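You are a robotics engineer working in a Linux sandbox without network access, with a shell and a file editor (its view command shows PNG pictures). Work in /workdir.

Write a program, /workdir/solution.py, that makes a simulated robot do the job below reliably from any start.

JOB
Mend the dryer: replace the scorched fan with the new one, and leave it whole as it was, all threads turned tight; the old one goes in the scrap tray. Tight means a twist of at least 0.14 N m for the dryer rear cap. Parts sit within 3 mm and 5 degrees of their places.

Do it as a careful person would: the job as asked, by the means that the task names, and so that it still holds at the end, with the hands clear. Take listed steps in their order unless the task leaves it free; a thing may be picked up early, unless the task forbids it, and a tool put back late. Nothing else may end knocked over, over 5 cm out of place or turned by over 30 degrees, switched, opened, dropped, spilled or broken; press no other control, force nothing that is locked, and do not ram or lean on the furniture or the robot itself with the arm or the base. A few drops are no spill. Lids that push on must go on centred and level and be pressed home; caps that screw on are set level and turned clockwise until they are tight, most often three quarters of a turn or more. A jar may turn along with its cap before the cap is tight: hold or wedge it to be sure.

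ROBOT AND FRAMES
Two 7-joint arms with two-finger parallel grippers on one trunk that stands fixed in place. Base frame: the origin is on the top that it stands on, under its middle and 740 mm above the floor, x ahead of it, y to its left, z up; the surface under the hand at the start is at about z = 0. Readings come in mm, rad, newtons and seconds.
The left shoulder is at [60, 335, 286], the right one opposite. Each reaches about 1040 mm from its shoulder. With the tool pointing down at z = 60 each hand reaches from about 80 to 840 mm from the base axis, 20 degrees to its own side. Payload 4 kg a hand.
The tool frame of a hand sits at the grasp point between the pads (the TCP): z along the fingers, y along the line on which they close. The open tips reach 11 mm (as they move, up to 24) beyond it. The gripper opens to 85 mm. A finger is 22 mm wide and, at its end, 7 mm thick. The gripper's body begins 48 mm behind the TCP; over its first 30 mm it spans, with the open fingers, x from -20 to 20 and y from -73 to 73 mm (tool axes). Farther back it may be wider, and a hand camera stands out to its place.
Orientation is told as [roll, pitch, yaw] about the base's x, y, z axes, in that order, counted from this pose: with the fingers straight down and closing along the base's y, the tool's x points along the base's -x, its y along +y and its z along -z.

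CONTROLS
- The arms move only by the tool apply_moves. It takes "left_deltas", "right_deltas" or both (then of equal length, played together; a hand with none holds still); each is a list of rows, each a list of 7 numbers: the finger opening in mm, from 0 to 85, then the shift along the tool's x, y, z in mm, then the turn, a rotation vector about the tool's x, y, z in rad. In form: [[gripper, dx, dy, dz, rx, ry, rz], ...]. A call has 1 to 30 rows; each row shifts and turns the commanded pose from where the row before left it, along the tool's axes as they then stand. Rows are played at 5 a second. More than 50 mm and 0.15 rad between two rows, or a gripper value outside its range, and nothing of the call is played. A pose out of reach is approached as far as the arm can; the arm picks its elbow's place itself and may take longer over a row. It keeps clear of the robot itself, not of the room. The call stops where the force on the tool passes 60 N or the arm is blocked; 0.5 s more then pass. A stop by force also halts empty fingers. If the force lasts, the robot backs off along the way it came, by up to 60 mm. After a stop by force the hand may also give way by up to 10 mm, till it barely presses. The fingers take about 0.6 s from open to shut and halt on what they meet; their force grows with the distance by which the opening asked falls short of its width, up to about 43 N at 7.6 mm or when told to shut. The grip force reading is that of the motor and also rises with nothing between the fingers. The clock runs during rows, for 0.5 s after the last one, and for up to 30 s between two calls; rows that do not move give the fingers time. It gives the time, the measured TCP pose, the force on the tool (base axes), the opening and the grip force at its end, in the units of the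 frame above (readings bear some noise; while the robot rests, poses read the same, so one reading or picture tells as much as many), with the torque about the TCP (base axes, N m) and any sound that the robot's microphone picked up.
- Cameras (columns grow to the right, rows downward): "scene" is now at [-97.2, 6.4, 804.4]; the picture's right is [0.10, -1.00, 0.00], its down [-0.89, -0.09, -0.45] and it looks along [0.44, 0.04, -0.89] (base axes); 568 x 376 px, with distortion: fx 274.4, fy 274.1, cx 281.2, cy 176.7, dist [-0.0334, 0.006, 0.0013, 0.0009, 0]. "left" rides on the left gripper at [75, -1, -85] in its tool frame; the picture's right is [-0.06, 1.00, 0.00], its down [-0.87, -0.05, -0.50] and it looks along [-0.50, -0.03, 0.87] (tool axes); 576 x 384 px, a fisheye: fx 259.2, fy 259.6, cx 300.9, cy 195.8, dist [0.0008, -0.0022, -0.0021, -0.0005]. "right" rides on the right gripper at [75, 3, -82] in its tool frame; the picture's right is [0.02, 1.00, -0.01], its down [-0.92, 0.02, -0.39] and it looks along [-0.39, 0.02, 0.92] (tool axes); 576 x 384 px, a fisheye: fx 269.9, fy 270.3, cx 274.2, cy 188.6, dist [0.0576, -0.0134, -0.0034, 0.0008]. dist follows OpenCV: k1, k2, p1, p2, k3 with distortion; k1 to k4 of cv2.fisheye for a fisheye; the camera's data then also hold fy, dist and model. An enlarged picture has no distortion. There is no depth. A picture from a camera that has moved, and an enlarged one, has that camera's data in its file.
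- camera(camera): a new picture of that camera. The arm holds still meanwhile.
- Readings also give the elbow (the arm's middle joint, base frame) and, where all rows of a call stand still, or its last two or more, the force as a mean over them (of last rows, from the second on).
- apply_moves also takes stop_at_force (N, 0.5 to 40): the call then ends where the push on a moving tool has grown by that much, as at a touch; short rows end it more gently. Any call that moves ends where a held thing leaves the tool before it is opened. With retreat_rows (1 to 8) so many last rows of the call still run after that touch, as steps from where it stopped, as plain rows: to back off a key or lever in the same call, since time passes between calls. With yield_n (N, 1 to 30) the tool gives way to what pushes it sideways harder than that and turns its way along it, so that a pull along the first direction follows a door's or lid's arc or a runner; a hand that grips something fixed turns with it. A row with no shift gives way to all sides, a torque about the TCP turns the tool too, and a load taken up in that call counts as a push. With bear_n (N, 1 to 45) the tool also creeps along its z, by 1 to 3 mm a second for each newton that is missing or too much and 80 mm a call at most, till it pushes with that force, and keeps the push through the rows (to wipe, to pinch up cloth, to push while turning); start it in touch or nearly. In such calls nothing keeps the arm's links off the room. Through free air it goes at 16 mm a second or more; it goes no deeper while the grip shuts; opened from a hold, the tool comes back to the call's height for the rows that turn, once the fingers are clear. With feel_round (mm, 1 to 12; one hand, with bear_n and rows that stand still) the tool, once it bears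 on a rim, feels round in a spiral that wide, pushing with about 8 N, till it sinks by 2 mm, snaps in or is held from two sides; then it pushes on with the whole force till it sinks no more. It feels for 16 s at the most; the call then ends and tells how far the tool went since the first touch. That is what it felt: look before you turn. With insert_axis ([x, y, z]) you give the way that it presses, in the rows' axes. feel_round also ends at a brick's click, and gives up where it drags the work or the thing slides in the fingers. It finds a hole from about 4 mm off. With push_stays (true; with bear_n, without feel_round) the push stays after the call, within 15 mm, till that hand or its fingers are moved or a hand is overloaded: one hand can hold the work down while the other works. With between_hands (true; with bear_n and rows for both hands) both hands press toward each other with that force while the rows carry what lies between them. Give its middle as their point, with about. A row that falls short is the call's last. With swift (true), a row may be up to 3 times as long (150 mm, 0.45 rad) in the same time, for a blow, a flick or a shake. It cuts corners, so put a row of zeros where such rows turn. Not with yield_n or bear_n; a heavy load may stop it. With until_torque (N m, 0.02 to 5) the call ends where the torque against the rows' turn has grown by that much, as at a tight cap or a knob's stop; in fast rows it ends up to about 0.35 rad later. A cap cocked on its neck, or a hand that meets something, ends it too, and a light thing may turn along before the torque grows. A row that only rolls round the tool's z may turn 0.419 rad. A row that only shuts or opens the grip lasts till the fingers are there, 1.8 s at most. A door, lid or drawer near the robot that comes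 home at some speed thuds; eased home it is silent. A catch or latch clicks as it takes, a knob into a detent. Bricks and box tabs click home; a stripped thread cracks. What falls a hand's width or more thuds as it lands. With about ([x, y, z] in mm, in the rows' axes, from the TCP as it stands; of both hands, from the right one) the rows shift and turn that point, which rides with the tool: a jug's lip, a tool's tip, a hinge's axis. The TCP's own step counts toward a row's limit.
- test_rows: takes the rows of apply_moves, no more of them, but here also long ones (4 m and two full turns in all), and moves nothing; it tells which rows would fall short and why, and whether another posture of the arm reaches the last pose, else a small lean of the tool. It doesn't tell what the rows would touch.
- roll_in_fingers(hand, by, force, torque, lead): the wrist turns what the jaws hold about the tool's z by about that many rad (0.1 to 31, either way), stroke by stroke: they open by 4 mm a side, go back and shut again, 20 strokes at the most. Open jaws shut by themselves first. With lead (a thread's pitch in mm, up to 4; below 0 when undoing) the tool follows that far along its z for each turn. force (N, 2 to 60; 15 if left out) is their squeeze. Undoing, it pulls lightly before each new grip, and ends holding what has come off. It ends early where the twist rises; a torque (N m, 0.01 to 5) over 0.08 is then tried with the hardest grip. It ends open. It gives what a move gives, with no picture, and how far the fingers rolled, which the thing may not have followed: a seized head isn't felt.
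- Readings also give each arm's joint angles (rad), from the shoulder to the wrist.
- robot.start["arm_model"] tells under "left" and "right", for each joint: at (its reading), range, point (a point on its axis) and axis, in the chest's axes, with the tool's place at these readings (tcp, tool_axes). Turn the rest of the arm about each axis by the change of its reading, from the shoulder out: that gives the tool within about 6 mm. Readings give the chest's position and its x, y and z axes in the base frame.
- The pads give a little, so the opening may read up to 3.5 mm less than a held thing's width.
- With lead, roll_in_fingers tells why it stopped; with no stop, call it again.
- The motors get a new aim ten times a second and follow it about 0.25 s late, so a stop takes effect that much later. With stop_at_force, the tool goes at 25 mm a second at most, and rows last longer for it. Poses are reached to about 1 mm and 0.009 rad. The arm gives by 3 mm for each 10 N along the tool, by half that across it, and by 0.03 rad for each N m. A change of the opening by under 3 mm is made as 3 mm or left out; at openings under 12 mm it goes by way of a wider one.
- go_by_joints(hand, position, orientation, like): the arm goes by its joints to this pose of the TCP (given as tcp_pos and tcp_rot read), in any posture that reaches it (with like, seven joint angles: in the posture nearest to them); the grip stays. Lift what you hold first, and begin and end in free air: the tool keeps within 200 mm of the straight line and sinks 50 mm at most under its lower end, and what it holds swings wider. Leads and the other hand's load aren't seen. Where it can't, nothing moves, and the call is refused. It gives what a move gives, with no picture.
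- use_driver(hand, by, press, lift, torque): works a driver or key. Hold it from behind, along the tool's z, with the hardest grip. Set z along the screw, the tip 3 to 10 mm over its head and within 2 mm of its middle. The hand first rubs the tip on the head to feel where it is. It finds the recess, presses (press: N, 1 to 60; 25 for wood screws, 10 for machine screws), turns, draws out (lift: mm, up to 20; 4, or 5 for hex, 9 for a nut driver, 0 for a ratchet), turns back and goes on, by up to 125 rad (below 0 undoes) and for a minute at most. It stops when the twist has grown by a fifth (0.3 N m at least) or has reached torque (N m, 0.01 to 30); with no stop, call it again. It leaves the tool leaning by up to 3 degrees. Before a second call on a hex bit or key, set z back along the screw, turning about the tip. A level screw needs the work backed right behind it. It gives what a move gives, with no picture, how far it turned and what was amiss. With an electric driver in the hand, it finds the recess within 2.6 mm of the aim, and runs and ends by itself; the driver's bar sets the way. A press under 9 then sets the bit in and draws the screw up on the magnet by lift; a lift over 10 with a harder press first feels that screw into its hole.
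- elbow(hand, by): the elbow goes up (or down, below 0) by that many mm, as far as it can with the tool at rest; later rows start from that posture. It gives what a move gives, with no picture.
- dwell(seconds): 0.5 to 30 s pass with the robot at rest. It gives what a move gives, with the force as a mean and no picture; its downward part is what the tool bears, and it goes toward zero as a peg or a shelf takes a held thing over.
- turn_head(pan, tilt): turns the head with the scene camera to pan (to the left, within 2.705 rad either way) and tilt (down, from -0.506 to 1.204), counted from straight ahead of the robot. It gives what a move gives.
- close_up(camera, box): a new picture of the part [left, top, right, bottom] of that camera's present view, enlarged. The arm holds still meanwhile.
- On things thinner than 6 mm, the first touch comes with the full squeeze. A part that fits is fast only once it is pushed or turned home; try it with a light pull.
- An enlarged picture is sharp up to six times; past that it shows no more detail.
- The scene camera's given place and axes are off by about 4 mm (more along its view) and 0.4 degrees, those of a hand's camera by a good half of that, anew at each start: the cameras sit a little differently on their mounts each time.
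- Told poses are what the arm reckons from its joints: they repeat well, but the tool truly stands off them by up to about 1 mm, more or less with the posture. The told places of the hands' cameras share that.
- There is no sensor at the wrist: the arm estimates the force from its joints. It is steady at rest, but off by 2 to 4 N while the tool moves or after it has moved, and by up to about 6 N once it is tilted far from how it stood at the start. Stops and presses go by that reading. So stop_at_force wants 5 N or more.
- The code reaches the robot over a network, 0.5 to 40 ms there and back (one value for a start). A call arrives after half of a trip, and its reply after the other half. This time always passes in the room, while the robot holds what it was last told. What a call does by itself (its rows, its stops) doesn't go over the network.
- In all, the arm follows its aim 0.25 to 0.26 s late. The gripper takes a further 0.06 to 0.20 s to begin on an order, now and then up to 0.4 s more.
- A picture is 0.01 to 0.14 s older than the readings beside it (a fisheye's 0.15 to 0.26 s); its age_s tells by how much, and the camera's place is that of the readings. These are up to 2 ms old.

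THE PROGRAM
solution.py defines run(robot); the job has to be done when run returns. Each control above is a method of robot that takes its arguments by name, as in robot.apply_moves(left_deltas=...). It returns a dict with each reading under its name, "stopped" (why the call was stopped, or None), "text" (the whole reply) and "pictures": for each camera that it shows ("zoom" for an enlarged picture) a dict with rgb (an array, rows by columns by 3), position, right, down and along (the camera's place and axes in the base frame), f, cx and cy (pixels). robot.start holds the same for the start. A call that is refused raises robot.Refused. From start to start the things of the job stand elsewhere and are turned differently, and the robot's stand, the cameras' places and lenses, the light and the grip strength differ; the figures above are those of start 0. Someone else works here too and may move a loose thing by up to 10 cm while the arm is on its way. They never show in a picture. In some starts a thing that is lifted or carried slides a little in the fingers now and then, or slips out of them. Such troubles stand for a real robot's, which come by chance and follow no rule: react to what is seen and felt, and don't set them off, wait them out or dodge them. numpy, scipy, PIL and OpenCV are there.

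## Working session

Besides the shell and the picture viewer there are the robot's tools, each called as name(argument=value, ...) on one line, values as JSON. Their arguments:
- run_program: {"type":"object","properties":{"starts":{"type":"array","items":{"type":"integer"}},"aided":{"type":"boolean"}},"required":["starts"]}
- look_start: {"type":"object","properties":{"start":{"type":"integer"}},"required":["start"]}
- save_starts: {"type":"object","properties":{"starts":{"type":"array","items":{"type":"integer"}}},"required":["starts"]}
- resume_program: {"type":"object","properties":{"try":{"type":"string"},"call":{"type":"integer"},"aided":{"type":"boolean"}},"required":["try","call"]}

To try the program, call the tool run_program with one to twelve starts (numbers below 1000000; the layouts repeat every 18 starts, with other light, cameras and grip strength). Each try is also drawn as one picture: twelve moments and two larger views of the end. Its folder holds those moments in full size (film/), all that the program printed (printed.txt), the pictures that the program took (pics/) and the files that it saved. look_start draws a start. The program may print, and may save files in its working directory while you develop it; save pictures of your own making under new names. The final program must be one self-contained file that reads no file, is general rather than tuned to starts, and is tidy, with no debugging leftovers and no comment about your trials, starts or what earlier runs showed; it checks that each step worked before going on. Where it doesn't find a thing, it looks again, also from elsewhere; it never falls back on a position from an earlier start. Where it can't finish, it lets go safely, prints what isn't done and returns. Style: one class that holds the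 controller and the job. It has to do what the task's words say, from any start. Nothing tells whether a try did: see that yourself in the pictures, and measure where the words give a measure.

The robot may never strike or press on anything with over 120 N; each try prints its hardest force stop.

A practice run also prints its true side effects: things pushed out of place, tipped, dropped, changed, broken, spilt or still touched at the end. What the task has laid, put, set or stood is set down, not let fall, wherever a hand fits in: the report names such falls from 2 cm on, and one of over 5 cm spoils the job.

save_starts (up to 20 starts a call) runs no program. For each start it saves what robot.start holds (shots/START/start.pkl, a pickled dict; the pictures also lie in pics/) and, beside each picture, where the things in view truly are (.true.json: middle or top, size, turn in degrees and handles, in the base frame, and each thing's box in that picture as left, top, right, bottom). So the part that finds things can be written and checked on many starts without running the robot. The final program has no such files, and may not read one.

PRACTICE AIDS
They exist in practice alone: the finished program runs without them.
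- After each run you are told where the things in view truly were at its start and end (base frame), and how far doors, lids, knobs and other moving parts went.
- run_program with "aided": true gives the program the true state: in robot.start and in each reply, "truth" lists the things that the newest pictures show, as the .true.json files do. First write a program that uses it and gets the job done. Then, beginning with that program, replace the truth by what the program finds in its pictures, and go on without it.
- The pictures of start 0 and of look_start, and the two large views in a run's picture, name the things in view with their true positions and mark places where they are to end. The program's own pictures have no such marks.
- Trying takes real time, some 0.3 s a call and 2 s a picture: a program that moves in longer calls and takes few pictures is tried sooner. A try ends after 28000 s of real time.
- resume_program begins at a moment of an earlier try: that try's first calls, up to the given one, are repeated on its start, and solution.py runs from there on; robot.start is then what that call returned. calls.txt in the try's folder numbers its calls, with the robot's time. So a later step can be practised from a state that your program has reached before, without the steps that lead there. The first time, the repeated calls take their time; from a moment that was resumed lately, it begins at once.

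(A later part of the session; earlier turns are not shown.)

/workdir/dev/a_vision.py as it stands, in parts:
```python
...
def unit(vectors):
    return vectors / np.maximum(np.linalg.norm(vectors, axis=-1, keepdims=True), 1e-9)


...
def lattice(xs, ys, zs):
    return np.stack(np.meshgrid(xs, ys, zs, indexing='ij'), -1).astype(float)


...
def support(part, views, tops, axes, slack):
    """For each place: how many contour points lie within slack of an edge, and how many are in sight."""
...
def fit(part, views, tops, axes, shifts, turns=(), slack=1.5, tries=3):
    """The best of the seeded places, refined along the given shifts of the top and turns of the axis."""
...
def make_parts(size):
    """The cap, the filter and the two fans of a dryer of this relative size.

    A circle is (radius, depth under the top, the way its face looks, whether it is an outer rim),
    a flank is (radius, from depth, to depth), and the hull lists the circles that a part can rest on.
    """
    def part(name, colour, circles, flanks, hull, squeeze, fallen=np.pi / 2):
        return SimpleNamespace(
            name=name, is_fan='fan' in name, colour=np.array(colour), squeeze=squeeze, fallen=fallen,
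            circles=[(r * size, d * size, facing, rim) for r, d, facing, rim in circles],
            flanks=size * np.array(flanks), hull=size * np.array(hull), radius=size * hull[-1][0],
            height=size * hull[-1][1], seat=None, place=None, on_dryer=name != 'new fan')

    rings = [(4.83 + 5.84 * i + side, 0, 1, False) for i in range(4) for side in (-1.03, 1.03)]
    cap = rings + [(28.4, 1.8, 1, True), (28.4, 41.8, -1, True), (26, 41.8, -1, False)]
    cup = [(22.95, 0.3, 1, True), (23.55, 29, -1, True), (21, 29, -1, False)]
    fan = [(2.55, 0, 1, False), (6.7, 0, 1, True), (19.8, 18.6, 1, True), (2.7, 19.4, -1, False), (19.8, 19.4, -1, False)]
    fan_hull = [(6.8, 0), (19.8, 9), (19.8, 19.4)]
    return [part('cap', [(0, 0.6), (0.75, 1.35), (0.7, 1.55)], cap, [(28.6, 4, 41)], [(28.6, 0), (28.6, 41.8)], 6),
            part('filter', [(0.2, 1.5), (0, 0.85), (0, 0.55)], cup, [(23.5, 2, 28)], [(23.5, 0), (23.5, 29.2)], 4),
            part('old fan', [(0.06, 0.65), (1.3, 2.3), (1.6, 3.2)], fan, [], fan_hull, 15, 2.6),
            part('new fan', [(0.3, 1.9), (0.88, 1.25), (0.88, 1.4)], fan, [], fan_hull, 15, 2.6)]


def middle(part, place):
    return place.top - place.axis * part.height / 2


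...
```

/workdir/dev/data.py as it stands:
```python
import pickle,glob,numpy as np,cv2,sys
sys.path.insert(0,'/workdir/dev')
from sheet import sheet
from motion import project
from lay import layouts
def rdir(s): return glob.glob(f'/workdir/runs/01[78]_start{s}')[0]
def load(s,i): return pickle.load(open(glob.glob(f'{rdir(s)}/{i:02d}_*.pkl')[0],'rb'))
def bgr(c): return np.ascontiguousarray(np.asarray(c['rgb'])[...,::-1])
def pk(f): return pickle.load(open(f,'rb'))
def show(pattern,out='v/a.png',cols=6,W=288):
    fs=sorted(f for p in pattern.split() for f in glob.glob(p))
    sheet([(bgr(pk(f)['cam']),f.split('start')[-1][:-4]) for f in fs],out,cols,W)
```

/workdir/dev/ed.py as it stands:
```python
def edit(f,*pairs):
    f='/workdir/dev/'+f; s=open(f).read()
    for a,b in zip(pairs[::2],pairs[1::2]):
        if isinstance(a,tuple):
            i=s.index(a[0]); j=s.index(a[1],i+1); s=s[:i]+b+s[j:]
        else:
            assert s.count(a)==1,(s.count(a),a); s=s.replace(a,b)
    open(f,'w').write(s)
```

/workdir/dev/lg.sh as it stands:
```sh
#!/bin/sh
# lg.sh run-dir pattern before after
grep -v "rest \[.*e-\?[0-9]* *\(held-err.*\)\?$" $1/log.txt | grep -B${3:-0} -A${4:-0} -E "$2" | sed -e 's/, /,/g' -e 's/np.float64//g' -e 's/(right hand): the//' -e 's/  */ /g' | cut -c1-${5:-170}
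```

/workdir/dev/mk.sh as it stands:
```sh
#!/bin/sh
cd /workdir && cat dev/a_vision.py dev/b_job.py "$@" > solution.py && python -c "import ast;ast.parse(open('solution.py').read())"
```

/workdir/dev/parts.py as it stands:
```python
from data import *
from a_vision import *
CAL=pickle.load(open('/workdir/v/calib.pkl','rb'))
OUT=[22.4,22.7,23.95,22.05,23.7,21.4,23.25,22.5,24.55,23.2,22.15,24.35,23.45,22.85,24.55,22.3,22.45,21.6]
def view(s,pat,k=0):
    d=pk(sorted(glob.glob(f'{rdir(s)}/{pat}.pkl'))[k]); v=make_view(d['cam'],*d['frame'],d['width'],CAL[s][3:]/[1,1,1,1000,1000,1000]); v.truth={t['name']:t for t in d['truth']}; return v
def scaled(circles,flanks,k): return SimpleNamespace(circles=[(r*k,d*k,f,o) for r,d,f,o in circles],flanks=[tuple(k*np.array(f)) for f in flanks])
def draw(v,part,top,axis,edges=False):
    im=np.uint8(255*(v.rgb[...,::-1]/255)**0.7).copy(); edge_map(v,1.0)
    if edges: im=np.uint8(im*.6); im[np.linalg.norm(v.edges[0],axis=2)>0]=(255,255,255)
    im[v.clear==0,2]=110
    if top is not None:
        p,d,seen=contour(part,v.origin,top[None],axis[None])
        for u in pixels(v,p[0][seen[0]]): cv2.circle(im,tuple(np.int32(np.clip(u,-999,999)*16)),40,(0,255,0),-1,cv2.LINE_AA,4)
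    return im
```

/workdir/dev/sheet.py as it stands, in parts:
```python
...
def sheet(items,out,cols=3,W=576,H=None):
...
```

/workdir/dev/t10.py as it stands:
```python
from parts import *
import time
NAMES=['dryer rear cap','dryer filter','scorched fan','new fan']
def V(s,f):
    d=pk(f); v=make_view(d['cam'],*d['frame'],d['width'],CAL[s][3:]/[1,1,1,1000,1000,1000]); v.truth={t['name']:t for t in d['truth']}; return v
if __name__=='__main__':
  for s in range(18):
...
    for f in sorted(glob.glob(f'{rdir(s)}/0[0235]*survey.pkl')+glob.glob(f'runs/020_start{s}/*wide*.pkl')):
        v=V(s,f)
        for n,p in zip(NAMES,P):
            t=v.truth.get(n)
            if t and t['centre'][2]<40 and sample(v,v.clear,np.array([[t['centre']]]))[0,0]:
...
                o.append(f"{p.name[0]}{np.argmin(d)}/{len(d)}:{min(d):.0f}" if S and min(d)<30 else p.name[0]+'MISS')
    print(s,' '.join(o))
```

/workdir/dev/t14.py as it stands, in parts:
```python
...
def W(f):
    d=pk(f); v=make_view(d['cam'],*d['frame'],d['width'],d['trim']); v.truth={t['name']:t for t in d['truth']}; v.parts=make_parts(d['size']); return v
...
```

```bash
cd /workdir && sed -i 's/^grep -v "rest \\\[\.\*e-\\?\[0-9\]\* \*\\(held-err\.\*\\)\\?\$"/&/' dev/lg.sh; dev/lg.sh runs/026_start9 "attempt put back the filter" 0 75 200 | grep -v "rest \[" | cut -c1-200
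```

```text
 > attempt put back the filter
 > take_off filter
 > park
 > pick filter
 > locate filter
 336 pick/locate/lookouts/travel [200.6,172.4,267.0] F [-1.4,-0.2,-1.5] Tz 0.12 g 85.1 0.0 q [-0.2,1.4,0.2] e47 
 SEE 56 filter True 1.01 share 0.93 colour True [203.3,174.3,31.2] [0.0,0.0,1.0] foot 1.1 ERR [0.3,0.3,2.2] tilt 0/0
 > approach filter
 340 fetch/pick/approach [203.3,174.9,85.3] F [-2.6,1.9,-0.4] Tz 0.0 g 85.1 0.0 q [-0.3,0.9,0.3] e57 
 < approach ([-1.85,0.0],'room',1.0) 0.0s
 SEE 57 filter True 0.99 share 0.91 colour True [203.1,174.1,30.0] [0.0,0.0,1.0] foot -0.1 ERR [0.1,0.1,1.0] tilt 0/0
 344 mount/fetch/pick/settle [203.1,173.1,63.2] F [-0.9,1.9,0.1] Tz 0.1 g 62.4 0.2 q [-0.3,0.9,0.3] e57 
 345 mount/fetch/pick/settle [203.1,174.7,64.0] F [-0.8,0.2,-1.0] Tz 0.17 g 62.4 0.1 q [-0.3,0.9,0.3] e58 
 346 mount/fetch/pick/settle [202.9,174.4,64.0] F [-0.3,1.1,-1.5] Tz 0.15 g 62.4 0.1 q [-0.3,0.9,0.3] e58 
 348 mount/fetch/pick/close_on [203.0,174.0,29.6] F [-1.1,0.6,-0.8] Tz 0.22 g 62.4 0.1 q [-0.4,0.8,0.3] e55 {'stop_at_force': 12} 
 > has_slid
 < has_slid (True,[2.4,0.0,1.1],[0.113,-0.003,-0.994],'fit',[2.4,0.0,1.1],[0.113,-0.003,-0.994],(0.91),58) 0.3s
 352 fetch/pick/lift/shift [203.0,173.5,60.1] F [-0.6,-0.5,-1.2] Tz -0.03 g 48.6 25.6 q [-0.3,0.8,0.3] e59 held-err [1.2,-0.1,0.9]
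 > park
 > has_slid
 < has_slid (True,[-0.8,0.0,1.6],[0.004,-0.003,-1.0],'fit',[-0.7,-0.2,1.1],[0.004,-0.003,-1.0],(0.81),59) 0.3s
 > approach filter
 354 park/set_down/approach [200.8,173.5,70.9] F [-2.0,-1.7,-2.1] Tz 0.01 g 48.6 25.9 q [-0.3,0.9,0.3] e58 held-err [-0.4,-0.3,1.8]
 < approach ([200.18,173.32,31.26,-1.84,0.0,-0.0],'room',1.0) 0.1s
 360 fetch/park/set_down/touch [200.3,173.9,29.5] F [-2.5,0.1,-0.6] Tz 0.01 g 48.6 25.8 q [-0.4,0.8,0.3] e56 {'stop_at_force': 6} STOP row 24 force on the tool changed by as much as held-err [0.1,0.0,
 361 fetch/park/set_down/touch [200.4,174.3,29.5] F [-2.0,0.1,-1.9] Tz 0.15 g 48.6 25.5 q [-0.4,0.8,0.3] e56 {'stop_at_force': 6} STOP row 3 force on the tool changed by as much as held-err [-0.4,0.3,
 > has_slid
 < has_slid (True,[2.0,0.0,1.1],[0.113,-0.003,-0.994],'fit',[2.0,0.0,1.1],[0.113,-0.003,-0.994],(0.91),60) 0.3s
 365 fetch/park/set_down/withdraw [200.0,174.1,75.1] F [-0.5,-0.3,-1.1] Tz 0.02 g 61.1 0.1 q [-0.3,0.9,0.3] e55 
 > pick filter
 > locate filter
 367 pick/locate/lookouts/travel [201.6,176.3,268.4] F [-1.5,-0.7,-0.4] Tz 0.04 g 61.1 0.0 q [-0.2,1.4,0.2] e43 
 SEE 62 filter True 0.99 share 0.89 colour True [200.7,173.3,30.3] [0.0,0.0,1.0] foot 0.2 ERR [0.7,0.3,1.3] tilt 0/0
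 > approach filter
 372 fetch/pick/approach [201.5,174.1,84.4] F [-1.1,0.4,0.2] Tz 0.13 g 85.1 0.1 q [-0.3,0.9,0.3] e56 
 < approach ([-1.84,0.0],'room',1.0) 0.0s
 SEE 63 filter True 1.00 share 0.87 colour True [200.5,173.2,29.3] [0.0,0.0,1.0] foot -0.8 ERR [0.5,0.2,0.3] tilt 0/0
 376 mount/fetch/pick/settle [200.4,171.9,62.9] F [0.0,1.9,-0.4] Tz 0.17 g 63.4 0.1 q [-0.3,0.8,0.3] e56 
 377 mount/fetch/pick/settle [200.5,173.1,63.1] F [-0.7,1.0,-1.2] Tz 0.05 g 63.4 0.0 q [-0.3,0.9,0.3] e56 
 380 mount/fetch/pick/close_on [200.6,173.6,27.7] F [-0.9,1.8,-0.4] Tz 0.08 g 63.4 0.1 q [-0.3,0.8,0.3] e55 {'stop_at_force': 12} 
 > has_slid
 < has_slid (False,[-0.4,0.0,-0.5],[-0.001,0.0,-1.0],'fit',[-0.8,0.0,0.3],[0.002,0.0,-1.0],(0.88),64) 0.3s
 384 fetch/pick/lift/shift [200.4,173.3,58.8] F [-0.3,1.8,-2.7] Tz 0.02 g 48.6 25.6 q [-0.3,0.8,0.3] e54 held-err [0.9,0.0,-0.3]
 387 mount/travel [268.4,26.3,235.6] F [0.4,1.4,-0.2] Tz 0.14 g 48.6 25.3 q [-0.2,1.1,0.2] e46 held-err [0.1,0.1,-0.1]
 > has_slid
 < has_slid (True,[1.8,0.0,0.1],[0.107,0.0,-0.994],'fit',[1.9,-0.0,0.3],[0.107,0.001,-0.994],(0.84),65) 0.3s
 390 withdraw [268.1,26.9,280.6] F [-1.7,0.7,-2.8] Tz 0.0 g 48.6 25.8 q [-0.2,1.3,0.2] e40 held-err [1.0,-0.4,0.5]
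 > take_off filter
 > park
 > has_slid
 < has_slid (True,[-0.5,0.0,0.4],[0.003,-0.0,-1.0],'fit',[-0.6,-0.1,0.4],[0.003,-0.0,-1.0],(0.79),66) 0.3s
 > approach filter
 393 park/set_down/approach [199.9,173.6,268.3] F [-1.6,-0.7,-2.1] Tz 0.07 g 48.6 25.7 q [-0.2,1.4,0.2] e44 held-err [0.0,-0.2,1.1]
 395 park/set_down/approach [199.4,173.1,69.7] F [-1.9,1.9,0.0] Tz -0.05 g 48.6 25.9 q [-0.3,0.9,0.3] e52 held-err [0.7,0.0,0.7]
 < approach ([200.13,172.97,29.95,-1.84,0.0,-0.0],'room',1.0) 0.1s
 400 fetch/park/set_down/touch [199.9,173.6,28.8] F [-1.7,1.5,-0.2] Tz -0.04 g 48.6 25.3 q [-0.3,0.8,0.3] e54 {'stop_at_force': 6} STOP row 24 force on the tool changed by as much as held-err [0.4,0.7
 402 fetch/park/set_down/touch [200.1,173.9,28.8] F [-1.7,1.9,-0.4] Tz -0.05 g 48.6 25.1 q [-0.3,0.8,0.3] e53 {'stop_at_force': 6} STOP row 3 force on the tool changed by as much as held-err [0.4,-0.2
 > has_slid
 < has_slid (False,[-0.5,0.0,0.4],[0.003,-0.0,-1.0],'fit',[-0.6,0.0,0.3],[0.004,0.0,-1.0],(0.87),67) 0.3s
 406 fetch/park/set_down/withdraw [200.2,173.3,74.2] F [-1.5,1.1,-3.6] Tz -0.09 g 61.1 0.0 q [-0.3,0.9,0.2] e52 
 > pick filter
 > locate filter
 408 pick/locate/lookouts/travel [200.5,172.9,268.9] F [-1.6,1.3,-1.4] Tz -0.04 g 61.1 0.0 q [-0.2,1.4,0.2] e41 
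 SEE 69 filter True 0.98 share 0.84 colour True [200.1,173.6,29.2] [0.0,0.0,1.0] foot -0.9 ERR [0.1,0.6,0.1] tilt 0/0
 > approach filter
 413 fetch/pick/approach [200.7,173.6,82.8] F [-3.0,1.0,-1.0] Tz -0.01 g 85.1 0.0 q [-0.3,0.9,0.2] e54 
 < approach ([-1.84,0.0],'room',1.0) 0.0s
 SEE 70 filter True 1.01 share 0.90 colour True [200.1,173.7,29.4] [0.0,0.0,1.0] foot -0.7 ERR [0.1,0.7,0.4] tilt 0/0
 417 mount/fetch/pick/settle [200.3,173.0,63.0] F [-1.9,1.6,0.0] Tz 0.08 g 63.4 0.1 q [-0.3,0.8,0.2] e54 
 418 mount/fetch/pick/settle [199.6,174.4,63.2] F [-1.5,1.9,-0.3] Tz 0.18 g 63.4 0.0 q [-0.3,0.9,0.3] e51 
 419 mount/fetch/pick/settle [200.4,173.5,63.7] F [-1.5,1.7,-0.2] Tz 0.03 g 63.4 0.0 q [-0.3,0.8,0.2] e53 
 421 mount/fetch/pick/close_on [200.1,174.0,27.5] F [-2.0,2.3,-0.5] Tz 0.19 g 63.4 0.1 q [-0.3,0.8,0.3] e51 {'stop_at_force': 12} 
 > has_slid
 < has_slid (True,[1.6,-0.0,0.7],[0.116,0.002,-0.993],'fit',[1.6,-0.0,0.7],[0.116,0.002,-0.993],(0.88),71) 0.3s
 425 fetch/pick/lift/shift [199.7,173.7,58.5] F [-3.1,0.9,-2.7] Tz 0.07 g 48.6 25.1 q [-0.3,0.8,0.2] e50 held-err [0.7,0.5,1.2]
 > park
```

```bash
cd /workdir && cat dev/t14.py; sed -n 1,200p dev/parts.py | grep -n "def draw" -A14; cat dev/sheet.py; grep -n "def show" -A22 dev/data.py
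```

```text
from t10 import *
def W(f):
    d=pk(f); v=make_view(d['cam'],*d['frame'],d['width'],d['trim']); v.truth={t['name']:t for t in d['truth']}; v.parts=make_parts(d['size']); return v
if __name__=='__main__':
  for f in ['023_start1/055','023_start1/060','023_start1/065','023_start0/052','023_start0/057']:
    v=W(f'runs/{f}.pkl'); m=pk(f'runs/{f[:10]}/map.pkl'); print([round(np.linalg.norm(q-v.truth[NAMES[0]]['centre'])) for q in likely_spots(v.parts[0],v,-4,cv2.dilate(np.uint8(m['free']),disc(22)))])
  ims=[]
  for f in sorted(glob.glob('runs/020*/*far.pkl')):
    s=int(f.split('start')[1].split('/')[0]); v=V(s,f); pi=['cap','fil','old'].index(f[-10:-7]); p=make_parts(OUT[s]/22.35)[pi]; t=v.truth.get(NAMES[pi])
    if t is None: continue
    b=fit_lying(p,[v],np.array(t['centre'])+[4,-3,0.],-4); (h,),(c,)=support(p,[v],b.top[None],b.axis[None],.5)
    ims.append((draw(v,p,b.top,b.axis),f"{s} {(middle(p,b)-t['centre']).round()} {np.degrees(np.arccos(b.axis[2])):.0f}/{t['tilt']} {h/c:.2f} {int(has_colour(p,v,b))}"))
  sheet(ims,'v/a.png',6,290)
8:def draw(v,part,top,axis,edges=False):
9-    im=np.uint8(255*(v.rgb[...,::-1]/255)**0.7).copy(); edge_map(v,1.0)
10-    if edges: im=np.uint8(im*.6); im[np.linalg.norm(v.edges[0],axis=2)>0]=(255,255,255)
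11-    im[v.clear==0,2]=110
12-    if top is not None:
13-        p,d,seen=contour(part,v.origin,top[None],axis[None])
14-        for u in pixels(v,p[0][seen[0]]): cv2.circle(im,tuple(np.int32(np.clip(u,-999,999)*16)),40,(0,255,0),-1,cv2.LINE_AA,4)
15-    return im
import sys, cv2, numpy as np, os
def sheet(items,out,cols=3,W=576,H=None):
    ims=[]
    for it in items:
        if isinstance(it,str): im=cv2.imread(it); t=os.path.basename(it)
        else: im,t=it
        s=W/im.shape[1]
        if H: s=min(s,H/im.shape[0])
        im=cv2.resize(im,None,fx=s,fy=s,interpolation=cv2.INTER_AREA if s<1 else cv2.INTER_CUBIC)[:,:W].copy()
        cv2.putText(im,t,(4,14),0,0.5,(0,0,0),3); cv2.putText(im,t,(4,14),0,0.5,(0,255,255),1); ims.append(im)
    rows=[]
    for i in range(0,len(ims),cols):
        r=ims[i:i+cols]; h=max(a.shape[0] for a in r)
        row=np.zeros((h,W*cols,3),np.uint8)
        for j,a in enumerate(r): row[:a.shape[0],j*W:j*W+a.shape[1]]=a
        rows.append(row)
    cv2.imwrite(out,np.vstack(rows))
if __name__=='__main__':
    sheet(sys.argv[4:],sys.argv[1],int(sys.argv[2]),int(sys.argv[3]))
10:def show(pattern,out='v/a.png',cols=6,W=288):
11-    fs=sorted(f for p in pattern.split() for f in glob.glob(p))
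12-    sheet([(bgr(pk(f)['cam']),f.split('start')[-1][:-4]) for f in fs],out,cols,W)
```

```bash
cd /workdir && cat dev/t10.py | head -20; cat > dev/t15.py <<'E'
from t14 import *
ims=[]
for f,top,ax in (('026_start9/058',[2.4,0,1.1],[.113,0,-.994]),('026_start9/058',[-.6,0,.5],[0,0,-1]),('026_start9/059',[-.7,0,1.1],[0,0,-1])):
    v=W(f'runs/{f}.pkl'); p=v.parts[1]
    for e in (0,1): ims.append((draw(v,p,v.tcp+v.tool@top,v.tool@unit(np.array(ax,float)),e),f))
sheet(ims,'v/a.png',2,600)
E
PYTHONPATH=dev python dev/t15.py
```

```text
from parts import *
import time
NAMES=['dryer rear cap','dryer filter','scorched fan','new fan']
def V(s,f):
    d=pk(f); v=make_view(d['cam'],*d['frame'],d['width'],CAL[s][3:]/[1,1,1,1000,1000,1000]); v.truth={t['name']:t for t in d['truth']}; return v
if __name__=='__main__':
  for s in range(18):
    P=make_parts(OUT[s]/22.35); o=[]; free=np.max([sample(v,bare(v),plan_grid(-4)) for v in (view(s,'0%d_*'%i) for i in range(6))],0); allowed=cv2.dilate(free,disc(50/CELL))
    for f in sorted(glob.glob(f'{rdir(s)}/0[0235]*survey.pkl')+glob.glob(f'runs/020_start{s}/*wide*.pkl')):
        v=V(s,f)
        for n,p in zip(NAMES,P):
            t=v.truth.get(n)
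            if t and t['centre'][2]<40 and sample(v,v.clear,np.array([[t['centre']]]))[0,0]:
                S=likely_spots(p,v,-4,allowed); d=[np.linalg.norm((q-t['centre'])[:2]) for q in S]
                o.append(f"{p.name[0]}{np.argmin(d)}/{len(d)}:{min(d):.0f}" if S and min(d)<30 else p.name[0]+'MISS')
    print(s,' '.join(o))Traceback (most recent call last):
  File "/workdir/dev/t15.py", line 1, in <module>
    from t14 import *
  File "/workdir/dev/t14.py", line 1, in <module>
    from t10 import *
  File "/workdir/dev/t10.py", line 1, in <module>
    from parts import *
  File "/workdir/dev/parts.py", line 1, in <module>
    from data import *
  File "/workdir/dev/data.py", line 1, in <module>
    import pickle,glob,numpy as np,cv2,sys
ModuleNotFoundError: No module named 'cv2'
```

View /workdir/v/a.png

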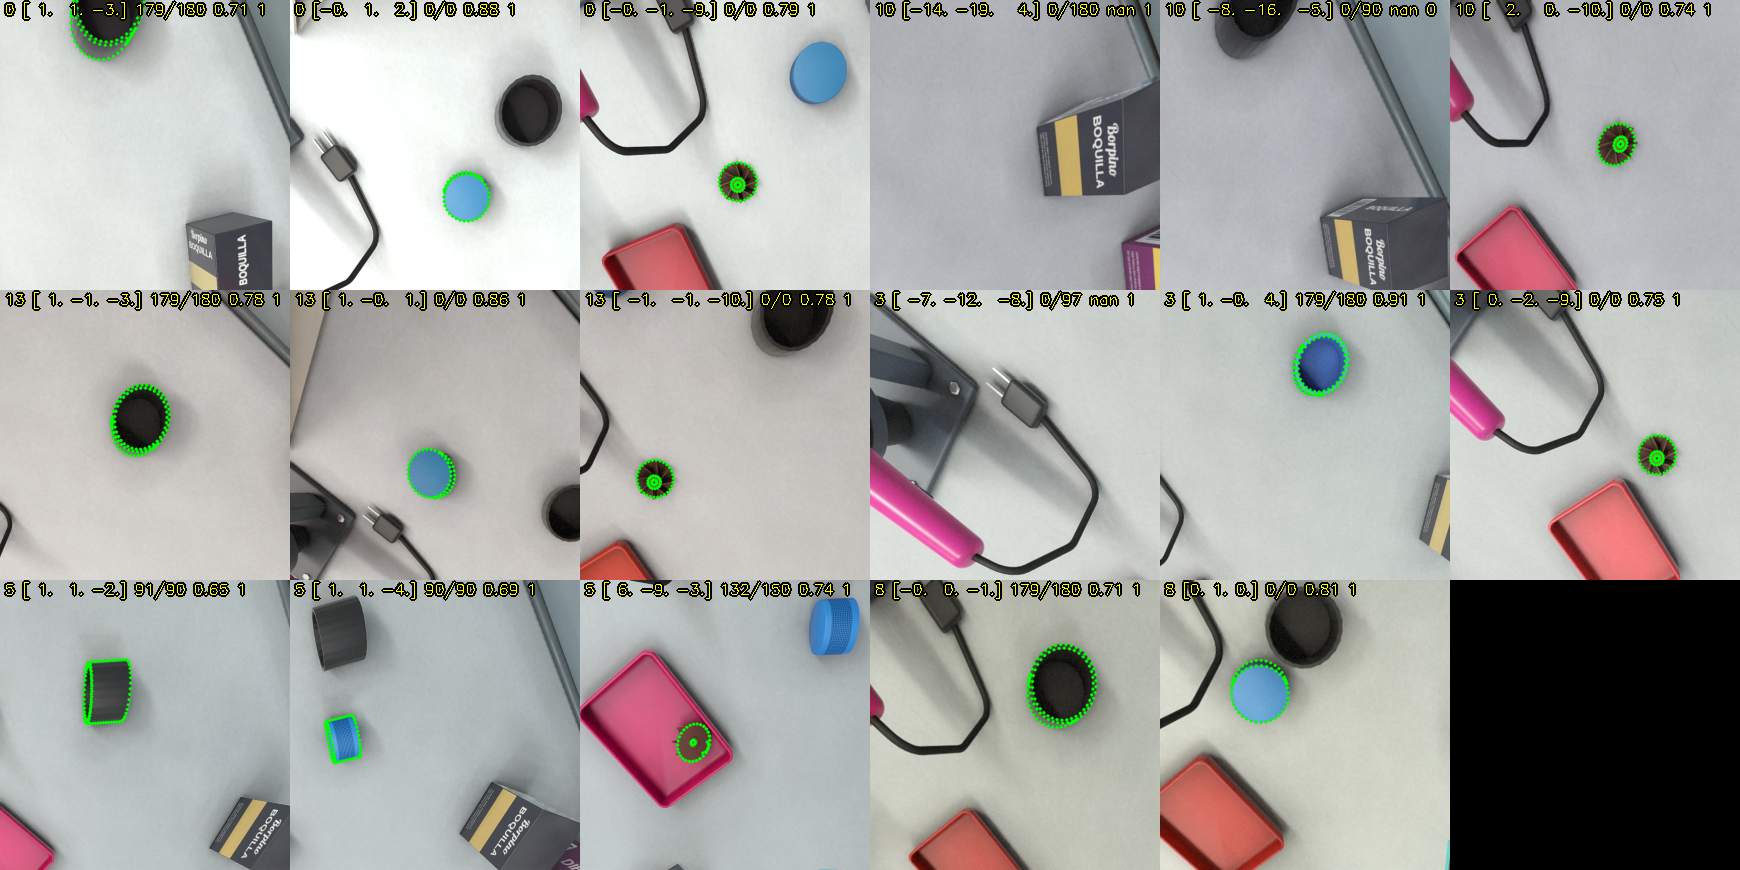

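```bash
cd /workdir && sed -i 's/2,600/3,480/' dev/t15.py && python dev/t15.py
```

```text
(no output)
```

View /workdir/v/a.png

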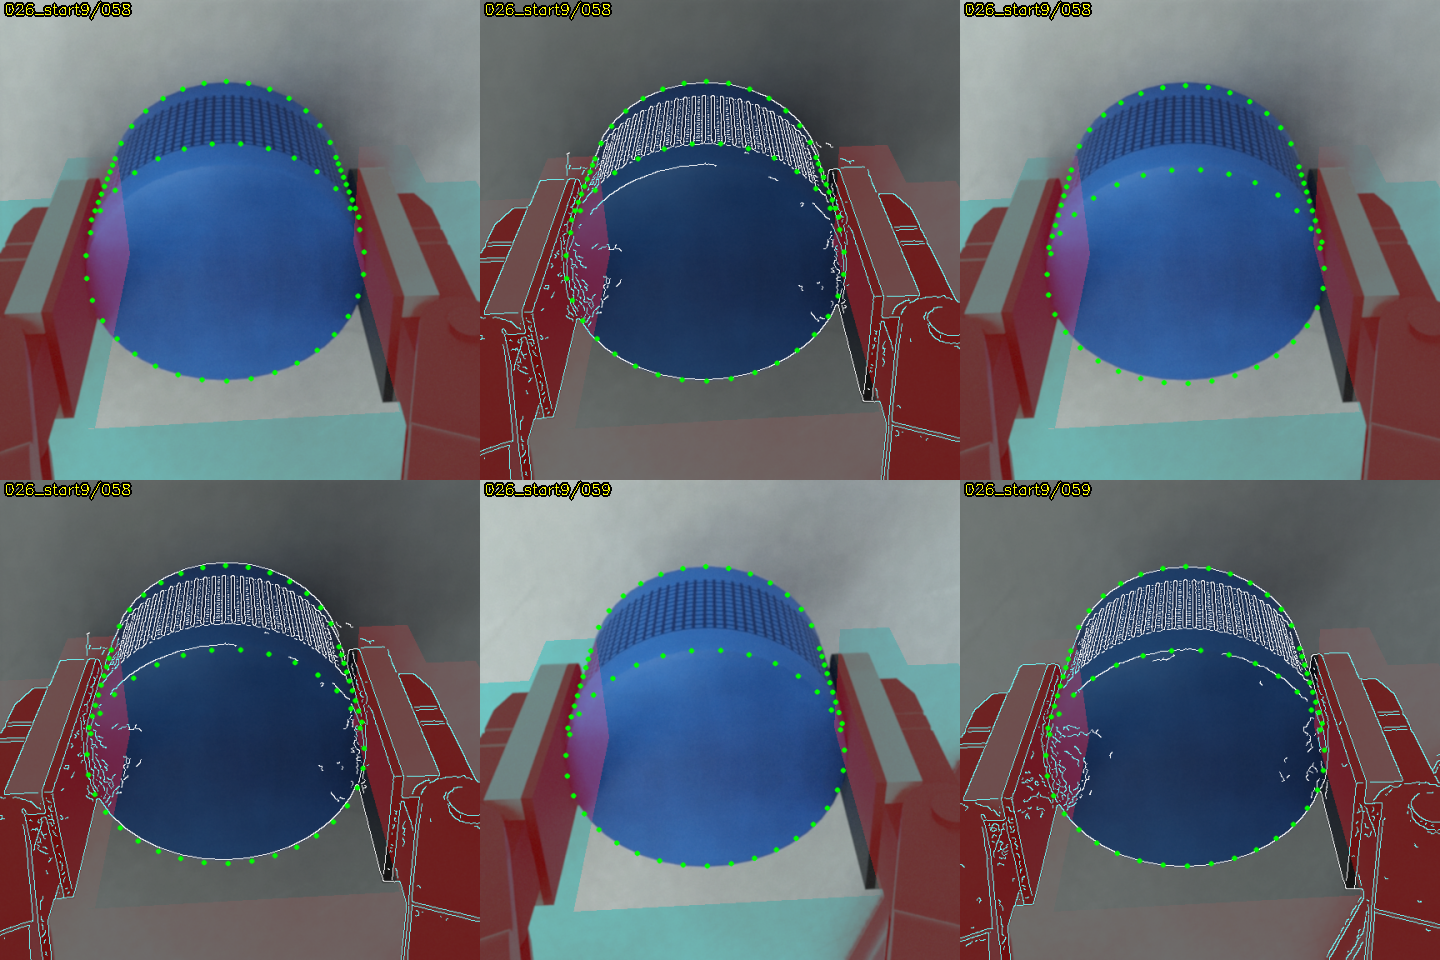

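```bash
cd /workdir && cat > dev/t15.py <<'E'
from t14 import *
import re,ast
def held_views(pattern):
    for d in sorted(glob.glob(pattern)):
        part=None; out=[]
        for l in open(d+'/log.txt'):
            m=re.search(r'> (take_off|pick) (.*)',l)
            if m: part=['cap','filter','old fan','new fan'].index(m[2].strip())
            if '< has_slid' in l:
                t=ast.literal_eval(l[l.index('('):l.rindex(')')+1].replace('np.float64','').replace('np.True_','True').replace('np.False_','False'))
                yield d,part,t
if __name__=='__main__':
    n={}
    for d,pi,t in held_views('runs/02[56]_*'):
        if pi!=1: continue
        n[d]=n.get(d,0)+1
        if n[d] not in (2,5): continue
        v=W(f'{d}/{t[-1]:03d}.pkl'); p=v.parts[1]
        b=fit(p,[v],v.tcp+lattice(np.arange(-10,11,2),[0],np.arange(-14,15,2)).reshape(-1,3)@v.tool.T,-v.tool[:,2],v.tool.T)
        sz=p.radius/23.5; ds=np.arange(2,28,.25); sc=[]
        for dd in ds:
            q=SimpleNamespace(circles=[(23.5*sz,dd*sz,0,True)],flanks=[]); (h,),(c,)=support(q,[v],b.top[None],b.axis[None],.3); sc.append(h/c)
        sc=np.array(sc); lo=ds<14
        print(d[5:],t[-1],((b.top-v.tcp)@v.tool).round(1),round(b.share,2),ds[lo][sc[lo].argmax()],sc[lo].max().round(2),ds[~lo][sc[~lo].argmax()],sc[~lo].max().round(2),v.truth[NAMES[1]].get('tilt'))
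E
python dev/t15.py
```

```text
025_start2 24 [ 0.4  0.1 -4. ] 0.9 6.0 0.83 27.75 0.59 1
025_start2 53 [0.3 0.1 1.4] 0.9 6.0 0.81 27.75 0.7 0
025_start3 24 [ 0.7  0.1 -0. ] 0.93 5.75 0.84 27.75 0.57 0
025_start3 50 [-0.2 -0.1  0.7] 0.89 5.75 0.85 27.75 0.61 0
025_start4 24 [ 0.  -0.5 -2.5] 0.87 5.5 0.86 23.0 0.55 0
025_start4 60 [-0.5 -0.5 -1.5] 0.79 6.0 0.82 27.75 0.67 1
025_start5 24 [ 0.1 -0.1 -0.3] 1.0 5.75 0.86 23.25 0.56 0
025_start5 50 [-0.7  0.2  2.8] 1.01 6.0 0.83 27.75 0.67 0
025_start6 24 [-0.2 -0.2 -1.9] 0.89 5.75 0.91 23.0 0.62 0
025_start6 50 [ 0.  -0.1 -2.5] 0.9 6.0 0.86 27.75 0.64 0
025_start7 24 [-0.3 -0.1  0.9] 0.95 5.5 0.95 23.0 0.64 0
026_start10 24 [ 0.5 -0.1 -0.7] 0.85 5.5 0.75 27.75 0.53 0
026_start10 56 [ 0.2 -0.4  1.4] 0.88 6.0 0.72 27.75 0.56 0
026_start11 24 [ 0.4 -0.1 -4.1] 0.91 5.5 0.78 27.75 0.57 0
026_start11 50 [-0.1  0.  -4.1] 0.89 6.0 0.69 27.75 0.64 0
026_start12 24 [ 0.6  0.1 -2. ] 0.94 6.0 0.95 27.75 0.62 0
026_start13 24 [ 0.3  0.4 -1.7] 0.92 5.75 0.79 23.25 0.62 0
026_start13 56 [ 0.7  0.1 -2.3] 0.84 6.25 0.81 27.75 0.69 1
026_start14 24 [ 0.9  0.1 -4.5] 0.8 5.75 0.81 27.75 0.55 0
026_start14 67 [ 0.4 -0.1 -2.7] 0.79 6.0 0.77 27.75 0.62 0
026_start16 24 [ 0.1 -0.2 -0.5] 0.84 6.0 0.84 22.75 0.57 0
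026_start16 50 [-0.1 -0.  17.4] 0.85 6.0 0.73 27.75 0.8 0
026_start17 24 [0.3 0.  0.4] 0.96 5.75 0.84 22.75 0.62 0
026_start17 70 [-17.1  -1.4  24. ] 0.35 13.75 0.38 17.25 0.44 180
026_start8 24 [ 0.6  0.4 -3.4] 0.84 5.75 0.69 23.25 0.61 0
026_start8 63 [-0.4  0.3 -2. ] 0.86 5.75 0.68 27.75 0.65 0
026_start9 24 [ 0.7  0.3 -1.9] 0.87 5.5 0.72 27.75 0.55 0
026_start9 59 [-0.7  0.4  1. ] 0.93 5.75 0.68 27.75 0.68 0
```

```bash
cd /workdir && cat > /tmp/e.py <<'E'
from ed import edit
edit('a_vision.py', "cup = [(22.95, 0.3, 1, True), (23.55, 29, -1, True), (21, 29, -1, False)]",
 "cup = [(22.95, 0.3, 1, True), (23.55, 5.8, 0, True), (23.55, 29, -1, True), (21, 29, -1, False)]")
E
PYTHONPATH=dev python /tmp/e.py; head -7 dev/parts.py; cat > dev/t16.py <<'E'
from t15 import *
from multiprocessing import Pool
def one(a):
    d,pi,t=a; v=W(f'{d}/{t[-1]:03d}.pkl'); p=v.parts[pi]; tr=v.truth.get(NAMES[pi])
    if tr is None or tr['tilt']>60 or v.tool[2,2]>-.99: return None
    offs=lattice(np.arange(-10,11,2),[0],np.arange(-14,15,2)).reshape(-1,3)@v.tool.T
    b=fit(p,[v],v.tcp+v.tool@t[1]+offs,-v.tool[:,2],v.tool.T[::2],0.03*v.tool[:,1])
    return d[5:],t[-1],pi,tr['tilt'],np.degrees((b.axis@v.tool)[0]),(middle(p,b)-tr['centre'])@v.tool,b.share,(b.top-v.tcp)@v.tool
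R=[r for r in Pool(2).map(one,list(held_views('runs/02[356]_*'))) if r]
for pi in range(4):
    r=[x for x in R if x[2]==pi]; print(pi,len(r),'tilt',np.percentile([abs(x[4]) for x in r],[50,90,99]).round(1),'share',np.percentile([x[6] for x in r],[1,10,50]).round(2))
for x in R:
    if abs(x[4])>2.5 or x[3]>2 or x[6]<.6: print(x[:4],round(x[4],1),x[5].round(1),round(x[6],2),x[7].round(1))
E
time python dev/t16.py
```

```text
from data import *
from a_vision import *
CAL=pickle.load(open('/workdir/v/calib.pkl','rb'))
OUT=[22.4,22.7,23.95,22.05,23.7,21.4,23.25,22.5,24.55,23.2,22.15,24.35,23.45,22.85,24.55,22.3,22.45,21.6]
def view(s,pat,k=0):
    d=pk(sorted(glob.glob(f'{rdir(s)}/{pat}.pkl'))[k]); v=make_view(d['cam'],*d['frame'],d['width'],CAL[s][3:]/[1,1,1,1000,1000,1000]); v.truth={t['name']:t for t in d['truth']}; return v
def scaled(circles,flanks,k): return SimpleNamespace(circles=[(r*k,d*k,f,o) for r,d,f,o in circles],flanks=[tuple(k*np.array(f)) for f in flanks])
0 76 tilt [0.5 1.  1.8] share [0.7  0.82 0.88]
1 246 tilt [0.2 0.5 1.6] share [0.7  0.78 0.84]
2 37 tilt [2.3 3.4 3.5] share [0.68 0.73 0.82]
3 39 tilt [2.2 3.7 4.3] share [0.47 0.7  0.8 ]
('023_start0', 25, 2, 0) -2.8 [ 0.4 -0.5  1.1] 0.88 [-0.9  0.  18.2]
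('023_start0', 27, 2, 1) -2.6 [-0.2  0.2  1.1] 0.88 [-0.7  0.  18. ]
('023_start0', 44, 3, 0) 3.6 [0.  0.5 0.5] 0.71 [ 0.3  0.  17.7]
('023_start1', 25, 2, 0) -3.4 [-0.6  0.4  1.5] 0.79 [-1.6 -0.  18.5]
('023_start1', 40, 3, 0) -3.6 [-0.6  0.7  1.9] 0.8 [-1.   0.  18.3]
('023_start1', 41, 3, 0) -4.3 [-1.1  0.9  3. ] 0.48 [-1.9  1.  19.3]
('023_start1', 42, 3, 0) -4.4 [-0.9  0.8  2.6] 0.46 [-1.9  1.  19.6]
('023_start1', 46, 3, 0) -2.7 [-0.1  0.2  1.6] 0.8 [-1.1  0.  18.1]
('023_start1', 47, 3, 0) -3.2 [-1.2  0.3  1.9] 0.76 [-2.   0.  18.9]
('025_start3', 29, 2, 1) -2.8 [-0.6  0.1  1.9] 0.88 [-1.7 -0.  18.4]
('025_start3', 31, 2, 0) -2.7 [-1.   0.2  1.7] 0.86 [-1.3  0.  18.2]
('025_start3', 43, 3, 0) -3.0 [-0.7  0.1  1.2] 0.85 [-1.4  0.  17.9]
('025_start4', 27, 2, 1) -3.0 [-1.1 -0.2  2.2] 0.8 [-2.2 -0.  18.5]
('025_start4', 29, 2, 0) -3.0 [-0.1  0.2  2.1] 0.85 [-1.8  0.  18. ]
('025_start4', 46, 3, 0) -3.3 [-1.5 -0.7  2.3] 0.9 [-1.9  0.  18.6]
('025_start4', 47, 3, 0) -2.7 [-1.9 -0.3  3.6] 0.75 [-2.1  0.  19.6]
('025_start6', 27, 2, 0) -2.8 [-0.4  0.   1.4] 0.8 [-1.   0.  18.2]
('025_start6', 44, 3, 1) 3.2 [-1.8 -0.4  1.8] 0.75 [-1.1  0.  18. ]
('025_start7', 32, 2, 0) -3.4 [-0.5  0.4  2.7] 0.91 [-2.3  0.  19.5]
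('025_start7', 67, 3, 0) -3.4 [-0.3  1.1  1.5] 0.87 [-1.5 -0.  18.3]
('026_start11', 27, 2, 0) -3.4 [-0.5 -0.4  1.8] 0.81 [-0.9  0.  17.9]
('026_start11', 29, 2, 0) -3.3 [-0.5 -0.1  2.5] 0.86 [-1.  -0.  18.4]
('026_start11', 31, 2, 0) -3.4 [-0.5  0.5  1.7] 0.82 [-0.8  0.  17.8]
('026_start11', 43, 3, 0) -3.2 [0.  0.4 1.5] 0.75 [-0.6 -0.  17.8]
('026_start11', 44, 3, 0) -3.5 [0.2 0.3 1.8] 0.8 [-0.  -0.  17.5]
('026_start11', 73, 1, 0) 6.5 [1.2 0.1 0.6] 0.76 [ 3.5 -0.  -2. ]
('026_start13', 27, 2, 1) -3.2 [-0.9 -0.5  2.5] 0.66 [-1.6 -0.  19.5]
('026_start13', 29, 2, 1) -3.2 [-1.2 -0.5  2.4] 0.72 [-1.3  0.  19.4]
('026_start13', 49, 3, 0) -3.5 [-1.6  0.2  3.4] 0.66 [-2.6  0.  19.8]
('026_start17', 27, 2, 0) -3.5 [-0.7  0.6  2.9] 0.85 [-2.   0.  19.8]
('026_start17', 82, 1, 0) 6.3 [ 1.  -0.1  0.2] 0.82 [ 3.2 -0.   0.8]
('026_start8', 56, 3, 0) -3.9 [ 0.3 -0.2  2. ] 0.71 [-2.  0. 18.]
('026_start8', 57, 3, 0) 2.8 [-1.  -0.5  0.8] 0.64 [-1.1  0.  17.1]
('026_start9', 29, 2, 1) -3.6 [-0.8 -0.2  2.1] 0.84 [-2.2 -0.  18.2]
('026_start9', 52, 3, 0) -3.8 [-1.  -0.1  2.2] 0.84 [-2.1  0.  18.7]
real	0m58.666s
user	1m49.248s
sys	0m5.228s
```

```bash
cd /workdir && dev/lg.sh runs/026_start17 "attempt put back the filter" 0 400 230 | grep -E "SEE|TROUBLE|< has|< appr|HEARD|STOP|clamp|test fails" | cut -c1-215 | head -60
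```

```text
 SEE 60 filter True 1.05 share 0.94 colour True [406.5,16.3,26.1] [0.0,0.0,1.0] foot -2.1 ERR [-0.5,0.3,0.0] tilt 0/0
 < approach ([-2.36,0.0],'room',1.0) 0.0s
 SEE 61 filter True 1.04 share 0.90 colour True [406.3,16.0,24.7] [0.0,0.0,1.0] foot -3.6 ERR [-0.7,-0.0,-1.4] tilt 0/0
 < has_slid (False,[0.1,-0.0,1.5],[0.0,0.0,-1.0],'fit',[0.7,0.0,0.7],[0.006,0.0,-1.0],(0.98),62) 0.3s
 394 mount/travel [238.2,75.7,253.6] F [-2.2,-0.6,0.9] Tz -0.17 g 40.9 0.0 q [-0.1,1.2,0.1] e10 STOP row 15 held thing left the tool; the commanded HEARD thud held-err [36.6,-156.1,-223.6]
 SEE 64 filter False 0.66 share 0.66 colour False [258.7,94.1,19.2] [0.97,0.23,-0.07] foot -3.5 ERR [-124.0,113.8,8.2] tilt 94/180
 SEE 65 filter True 1.01 share 0.85 colour True [369.2,-22.6,-2.2] [0.0,-0.01,-1.0] foot -2.3 ERR [0.1,0.5,-0.1] tilt 180/180
 SEE 67 filter False 0.77 share 0.73 colour False [256.6,96.3,20.5] [0.97,0.23,0.02] foot -2.6 ERR [-126.1,116.0,8.3] tilt 89/180
 SEE 68 filter True 0.98 share 0.88 colour True [369.1,-22.7,-2.8] [-0.0,-0.01,-1.0] foot -3.1 ERR [0.1,0.5,-0.7] tilt 179/180
 < approach ([-2.06,-0.52],'room',1.0) 0.0s
 SEE 69 filter True 0.70 share 0.70 colour True [369.1,-22.8,-2.7] [0.0,-0.02,-1.0] foot -3.2 ERR [0.1,0.5,-0.6] tilt 179/180
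 < has_slid (False,[6.3,-0.0,27.0],[0.483,0.012,0.875],'fit',[5.7,-0.0,27.5],[0.507,0.012,0.862],(0.65),70) 0.3s
 < has_slid (False,[6.3,-0.0,27.0],[0.483,0.012,0.875],'fit',[4.8,-0.0,28.1],[0.508,0.012,0.861],(0.74),71) 0.3s
 < approach ([400.85,25.46,28.21,-4.16,-0.89,-0.55],'room',1.0) 0.2s
 442 fetch/park/set_down/touch [400.3,26.3,29.3] F [1.4,-4.6,0.7] Tz 0.22 g 45.5 19.8 q [0.5,1.5,-2.5] e41 {'stop_at_force': 6} STOP row 22 force on the tool changed by as much as held-err [0.7,-0.7,0.3]
 443 fetch/park/set_down/touch [400.2,26.3,29.3] F [1.3,-4.8,0.5] Tz 0.15 g 45.5 19.7 q [0.5,1.5,-2.5] e41 {'stop_at_force': 6} STOP row 3 force on the tool changed by as much as held-err [0.7,-0.6,0.3]
 < has_slid (False,[6.3,-0.0,27.0],[0.483,0.012,0.875],'fit',[5.1,-0.0,27.4],[0.492,0.012,0.87],(0.67),72) 0.3s
 SEE 74 filter True 0.82 share 0.82 colour True [407.8,1.3,19.9] [0.52,-0.86,-0.03] foot -2.8 ERR [-0.5,0.3,-0.8] tilt 92/90
 < approach ([-4.17,-0.52],'room',1.0) 0.0s
 SEE 75 filter True 1.02 share 0.87 colour True [408.4,1.1,20.7] [0.52,-0.85,0.0] foot -2.0 ERR [0.0,0.1,-0.3] tilt 90/90
 < has_slid (False,[12.2,0.0,8.2],[0.865,-0.007,-0.501],'fit',[12.6,0.0,8.2],[0.865,-0.007,-0.501],(0.98),76) 0.3s
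 < has_slid (False,[12.2,0.0,8.2],[0.865,-0.007,-0.501],'fit',[12.3,-0.2,8.2],[0.863,-0.006,-0.505],(0.91),77) 0.3s
 < approach ([425.85,-87.43,19.38,-4.39,-0.99,-0.34],'room',(0.2)) 0.1s
 487 fetch/park/set_down/touch [426.4,-86.4,35.0] F [2.7,-4.8,1.1] Tz -0.21 g 45.2 20.5 q [0.5,1.4,-2.6] e44 {'stop_at_force': 6} STOP row 15 force on the tool changed by as much as held-err [14.3,-0.0,-5.9]
 488 fetch/park/set_down/touch [426.4,-86.4,35.0] F [3.0,-5.0,0.5] Tz -0.2 g 45.2 19.8 q [0.5,1.4,-2.6] e45 {'stop_at_force': 6} STOP row 3 force on the tool changed by as much as held-err [14.8,0.3,-5.1]
 < has_slid (True,[-2.5,0.0,14.3],[0.863,-0.007,-0.505],'fit',[-2.5,0.0,14.4],[0.863,-0.008,-0.505],(0.99),78) 0.3s
 SEE 80 filter True 1.03 share 0.93 colour True [429.7,-96.3,26.4] [0.0,0.0,1.0] foot -1.8 ERR [-0.3,-0.3,0.3] tilt 0/0
 < approach ([-2.58,0.0],'room',1.0) 0.0s
 SEE 81 filter True 1.06 share 0.91 colour True [429.7,-96.3,25.4] [0.0,0.0,1.0] foot -2.8 ERR [-0.3,-0.3,-0.7] tilt 0/0
 < has_slid (True,[3.3,-0.0,0.7],[0.11,-0.0,-0.994],'fit',[3.3,-0.0,0.7],[0.11,-0.0,-0.994],(0.93),82) 0.3s
 < has_slid (False,[3.3,-0.0,0.7],[0.11,-0.0,-0.994],'fit',[3.0,0.0,0.5],[0.111,-0.0,-0.994],(0.89),83) 0.3s
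 < approach ([404.47,11.99,27.18,-2.36,0.12,-0.12],'room',1.0) 0.1s
 526 fetch/park/set_down/touch [404.4,12.1,29.1] F [-0.8,-1.1,1.8] Tz 0.02 g 45.5 19.9 q [0.4,0.4,-0.3] e-45 {'stop_at_force': 6} STOP row 22 force on the tool changed by as much as held-err [1.1,-0.5,0.3]
 528 fetch/park/set_down/touch [405.3,11.8,25.6] F [-0.8,-1.0,2.6] Tz -0.04 g 45.5 19.4 q [0.4,0.4,-0.3] e-44 {'stop_at_force': 6} STOP row 6 force on the tool changed by as much as held-err [0.8,-0.4,0.7]
 529 fetch/park/set_down/touch [405.0,11.9,25.6] F [-0.8,-2.0,1.4] Tz 0.04 g 45.5 20.4 q [0.4,0.4,-0.3] e-45 {'stop_at_force': 6} STOP row 3 force on the tool changed by as much as held-err [1.3,0.0,0.8]
 < has_slid (False,[3.3,-0.0,0.7],[0.11,-0.0,-0.994],'fit',[3.9,0.1,0.6],[0.189,0.0,-0.982],(1.04),84) 0.3s
 SEE 86 filter True 1.05 share 0.94 colour True [407.1,14.8,26.2] [0.0,0.0,1.0] foot -2.0 ERR [0.1,0.8,0.1] tilt 0/0
 < approach ([-2.36,0.0],'room',1.0) 0.0s
 SEE 87 filter True 1.05 share 0.92 colour True [407.1,14.5,25.4] [0.0,0.0,1.0] foot -2.8 ERR [0.1,0.5,-0.7] tilt 0/0
 < has_slid (False,[-0.7,-0.0,1.1],[-0.002,-0.002,-1.0],'fit',[-0.5,0.0,0.9],[0.003,-0.002,-1.0],(0.97),88) 0.3s
 555 mount/travel [280.4,60.9,254.1] F [-2.1,-0.6,0.2] Tz -0.06 g 40.9 0.1 q [0.2,1.2,-0.2] e-58 STOP row 13 held thing left the tool; the commanded HEARD thud held-err [-215.5,66.7,-211.2]
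 SEE 90 filter False 0.55 share 0.54 colour False [291.4,50.4,18.2] [0.96,0.24,-0.14] foot -4.3 ERR [-42.1,-285.1,-3.9] tilt 98/90
 SEE 92 filter False 0.46 share 0.44 colour False [293.8,56.2,16.4] [0.93,0.26,-0.26] foot -5.5 
 SEE 94 filter False 0.31 share 0.29 colour False [260.5,71.2,19.9] [-0.97,-0.25,-0.0] foot -2.8 
 SEE 96 filter False 0.47 share 0.36 colour False [295.4,44.4,18.4] [0.98,0.18,-0.11] foot -4.2 ERR [-38.4,-290.1,-4.0] tilt 96/90
 SEE 98 filter False 0.27 share 0.21 colour False [278.9,70.9,26.3] [0.0,0.0,1.0] foot -1.9 
 SEE 100 filter False 0.49 share 0.39 colour False [300.6,45.2,13.7] [0.87,0.2,-0.46] foot -6.5 ERR [-31.6,-289.6,-3.9] tilt 117/90
 SEE 101 filter False 0.52 share 0.52 colour True [323.2,339.4,20.1] [0.84,0.55,0.0] foot -2.6 ERR [-8.6,-0.3,-3.9] tilt 90/90
 SEE 103 filter False 0.40 share 0.34 colour False [246.6,69.8,25.6] [0.0,0.0,1.0] foot -2.6 
 SEE 104 filter False 0.45 share 0.45 colour False [459.8,397.3,18.1] [0.25,-0.95,-0.15] foot -4.3 
 SEE 106 filter False 0.30 share 0.30 colour False [256.7,46.0,21.2] [0.22,-0.97,0.07] foot -3.3 
 SEE 108 filter True 0.64 share 0.63 colour True [421.4,305.3,21.3] [0.93,0.37,0.09] foot -3.9 
 SEE 110 filter False 0.46 share 0.40 colour False [246.7,88.8,20.4] [-0.99,-0.13,0.0] foot -2.4 
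 SEE 111 filter False 0.59 share 0.46 colour False [391.6,270.1,24.0] [0.01,-0.97,0.23] foot -4.5 
 SEE 112 filter False 0.54 share 0.44 colour True [407.9,367.3,25.6] [-0.14,0.07,0.99] foot -5.8 
 SEE 113 filter False 0.36 share 0.36 colour True [516.2,293.4,25.2] [0.03,0.22,0.97] foot -7.3 
 SEE 115 filter False 0.34 share 0.34 colour False [291.1,45.7,18.1] [0.96,0.26,-0.12] foot -4.4 ERR [-42.4,-289.9,-4.2] tilt 97/90
 SEE 116 filter False 0.38 share 0.38 colour True [308.9,321.5,18.4] [-0.72,-0.68,-0.11] foot -4.2 ERR [-0.9,-0.9,-4.1] tilt 96/90
 SEE 119 filter False 0.25 share 0.25 colour False [300.9,38.4,15.9] [0.84,0.46,-0.28] foot -5.9 ERR [-30.9,-300.1,-4.1] tilt 106/90
 SEE 120 filter False 0.29 share 0.29 colour False [383.1,311.5,19.5] [-0.95,-0.32,-0.05] foot -3.2 ERR [76.4,-15.9,-3.8] tilt 93/90
```

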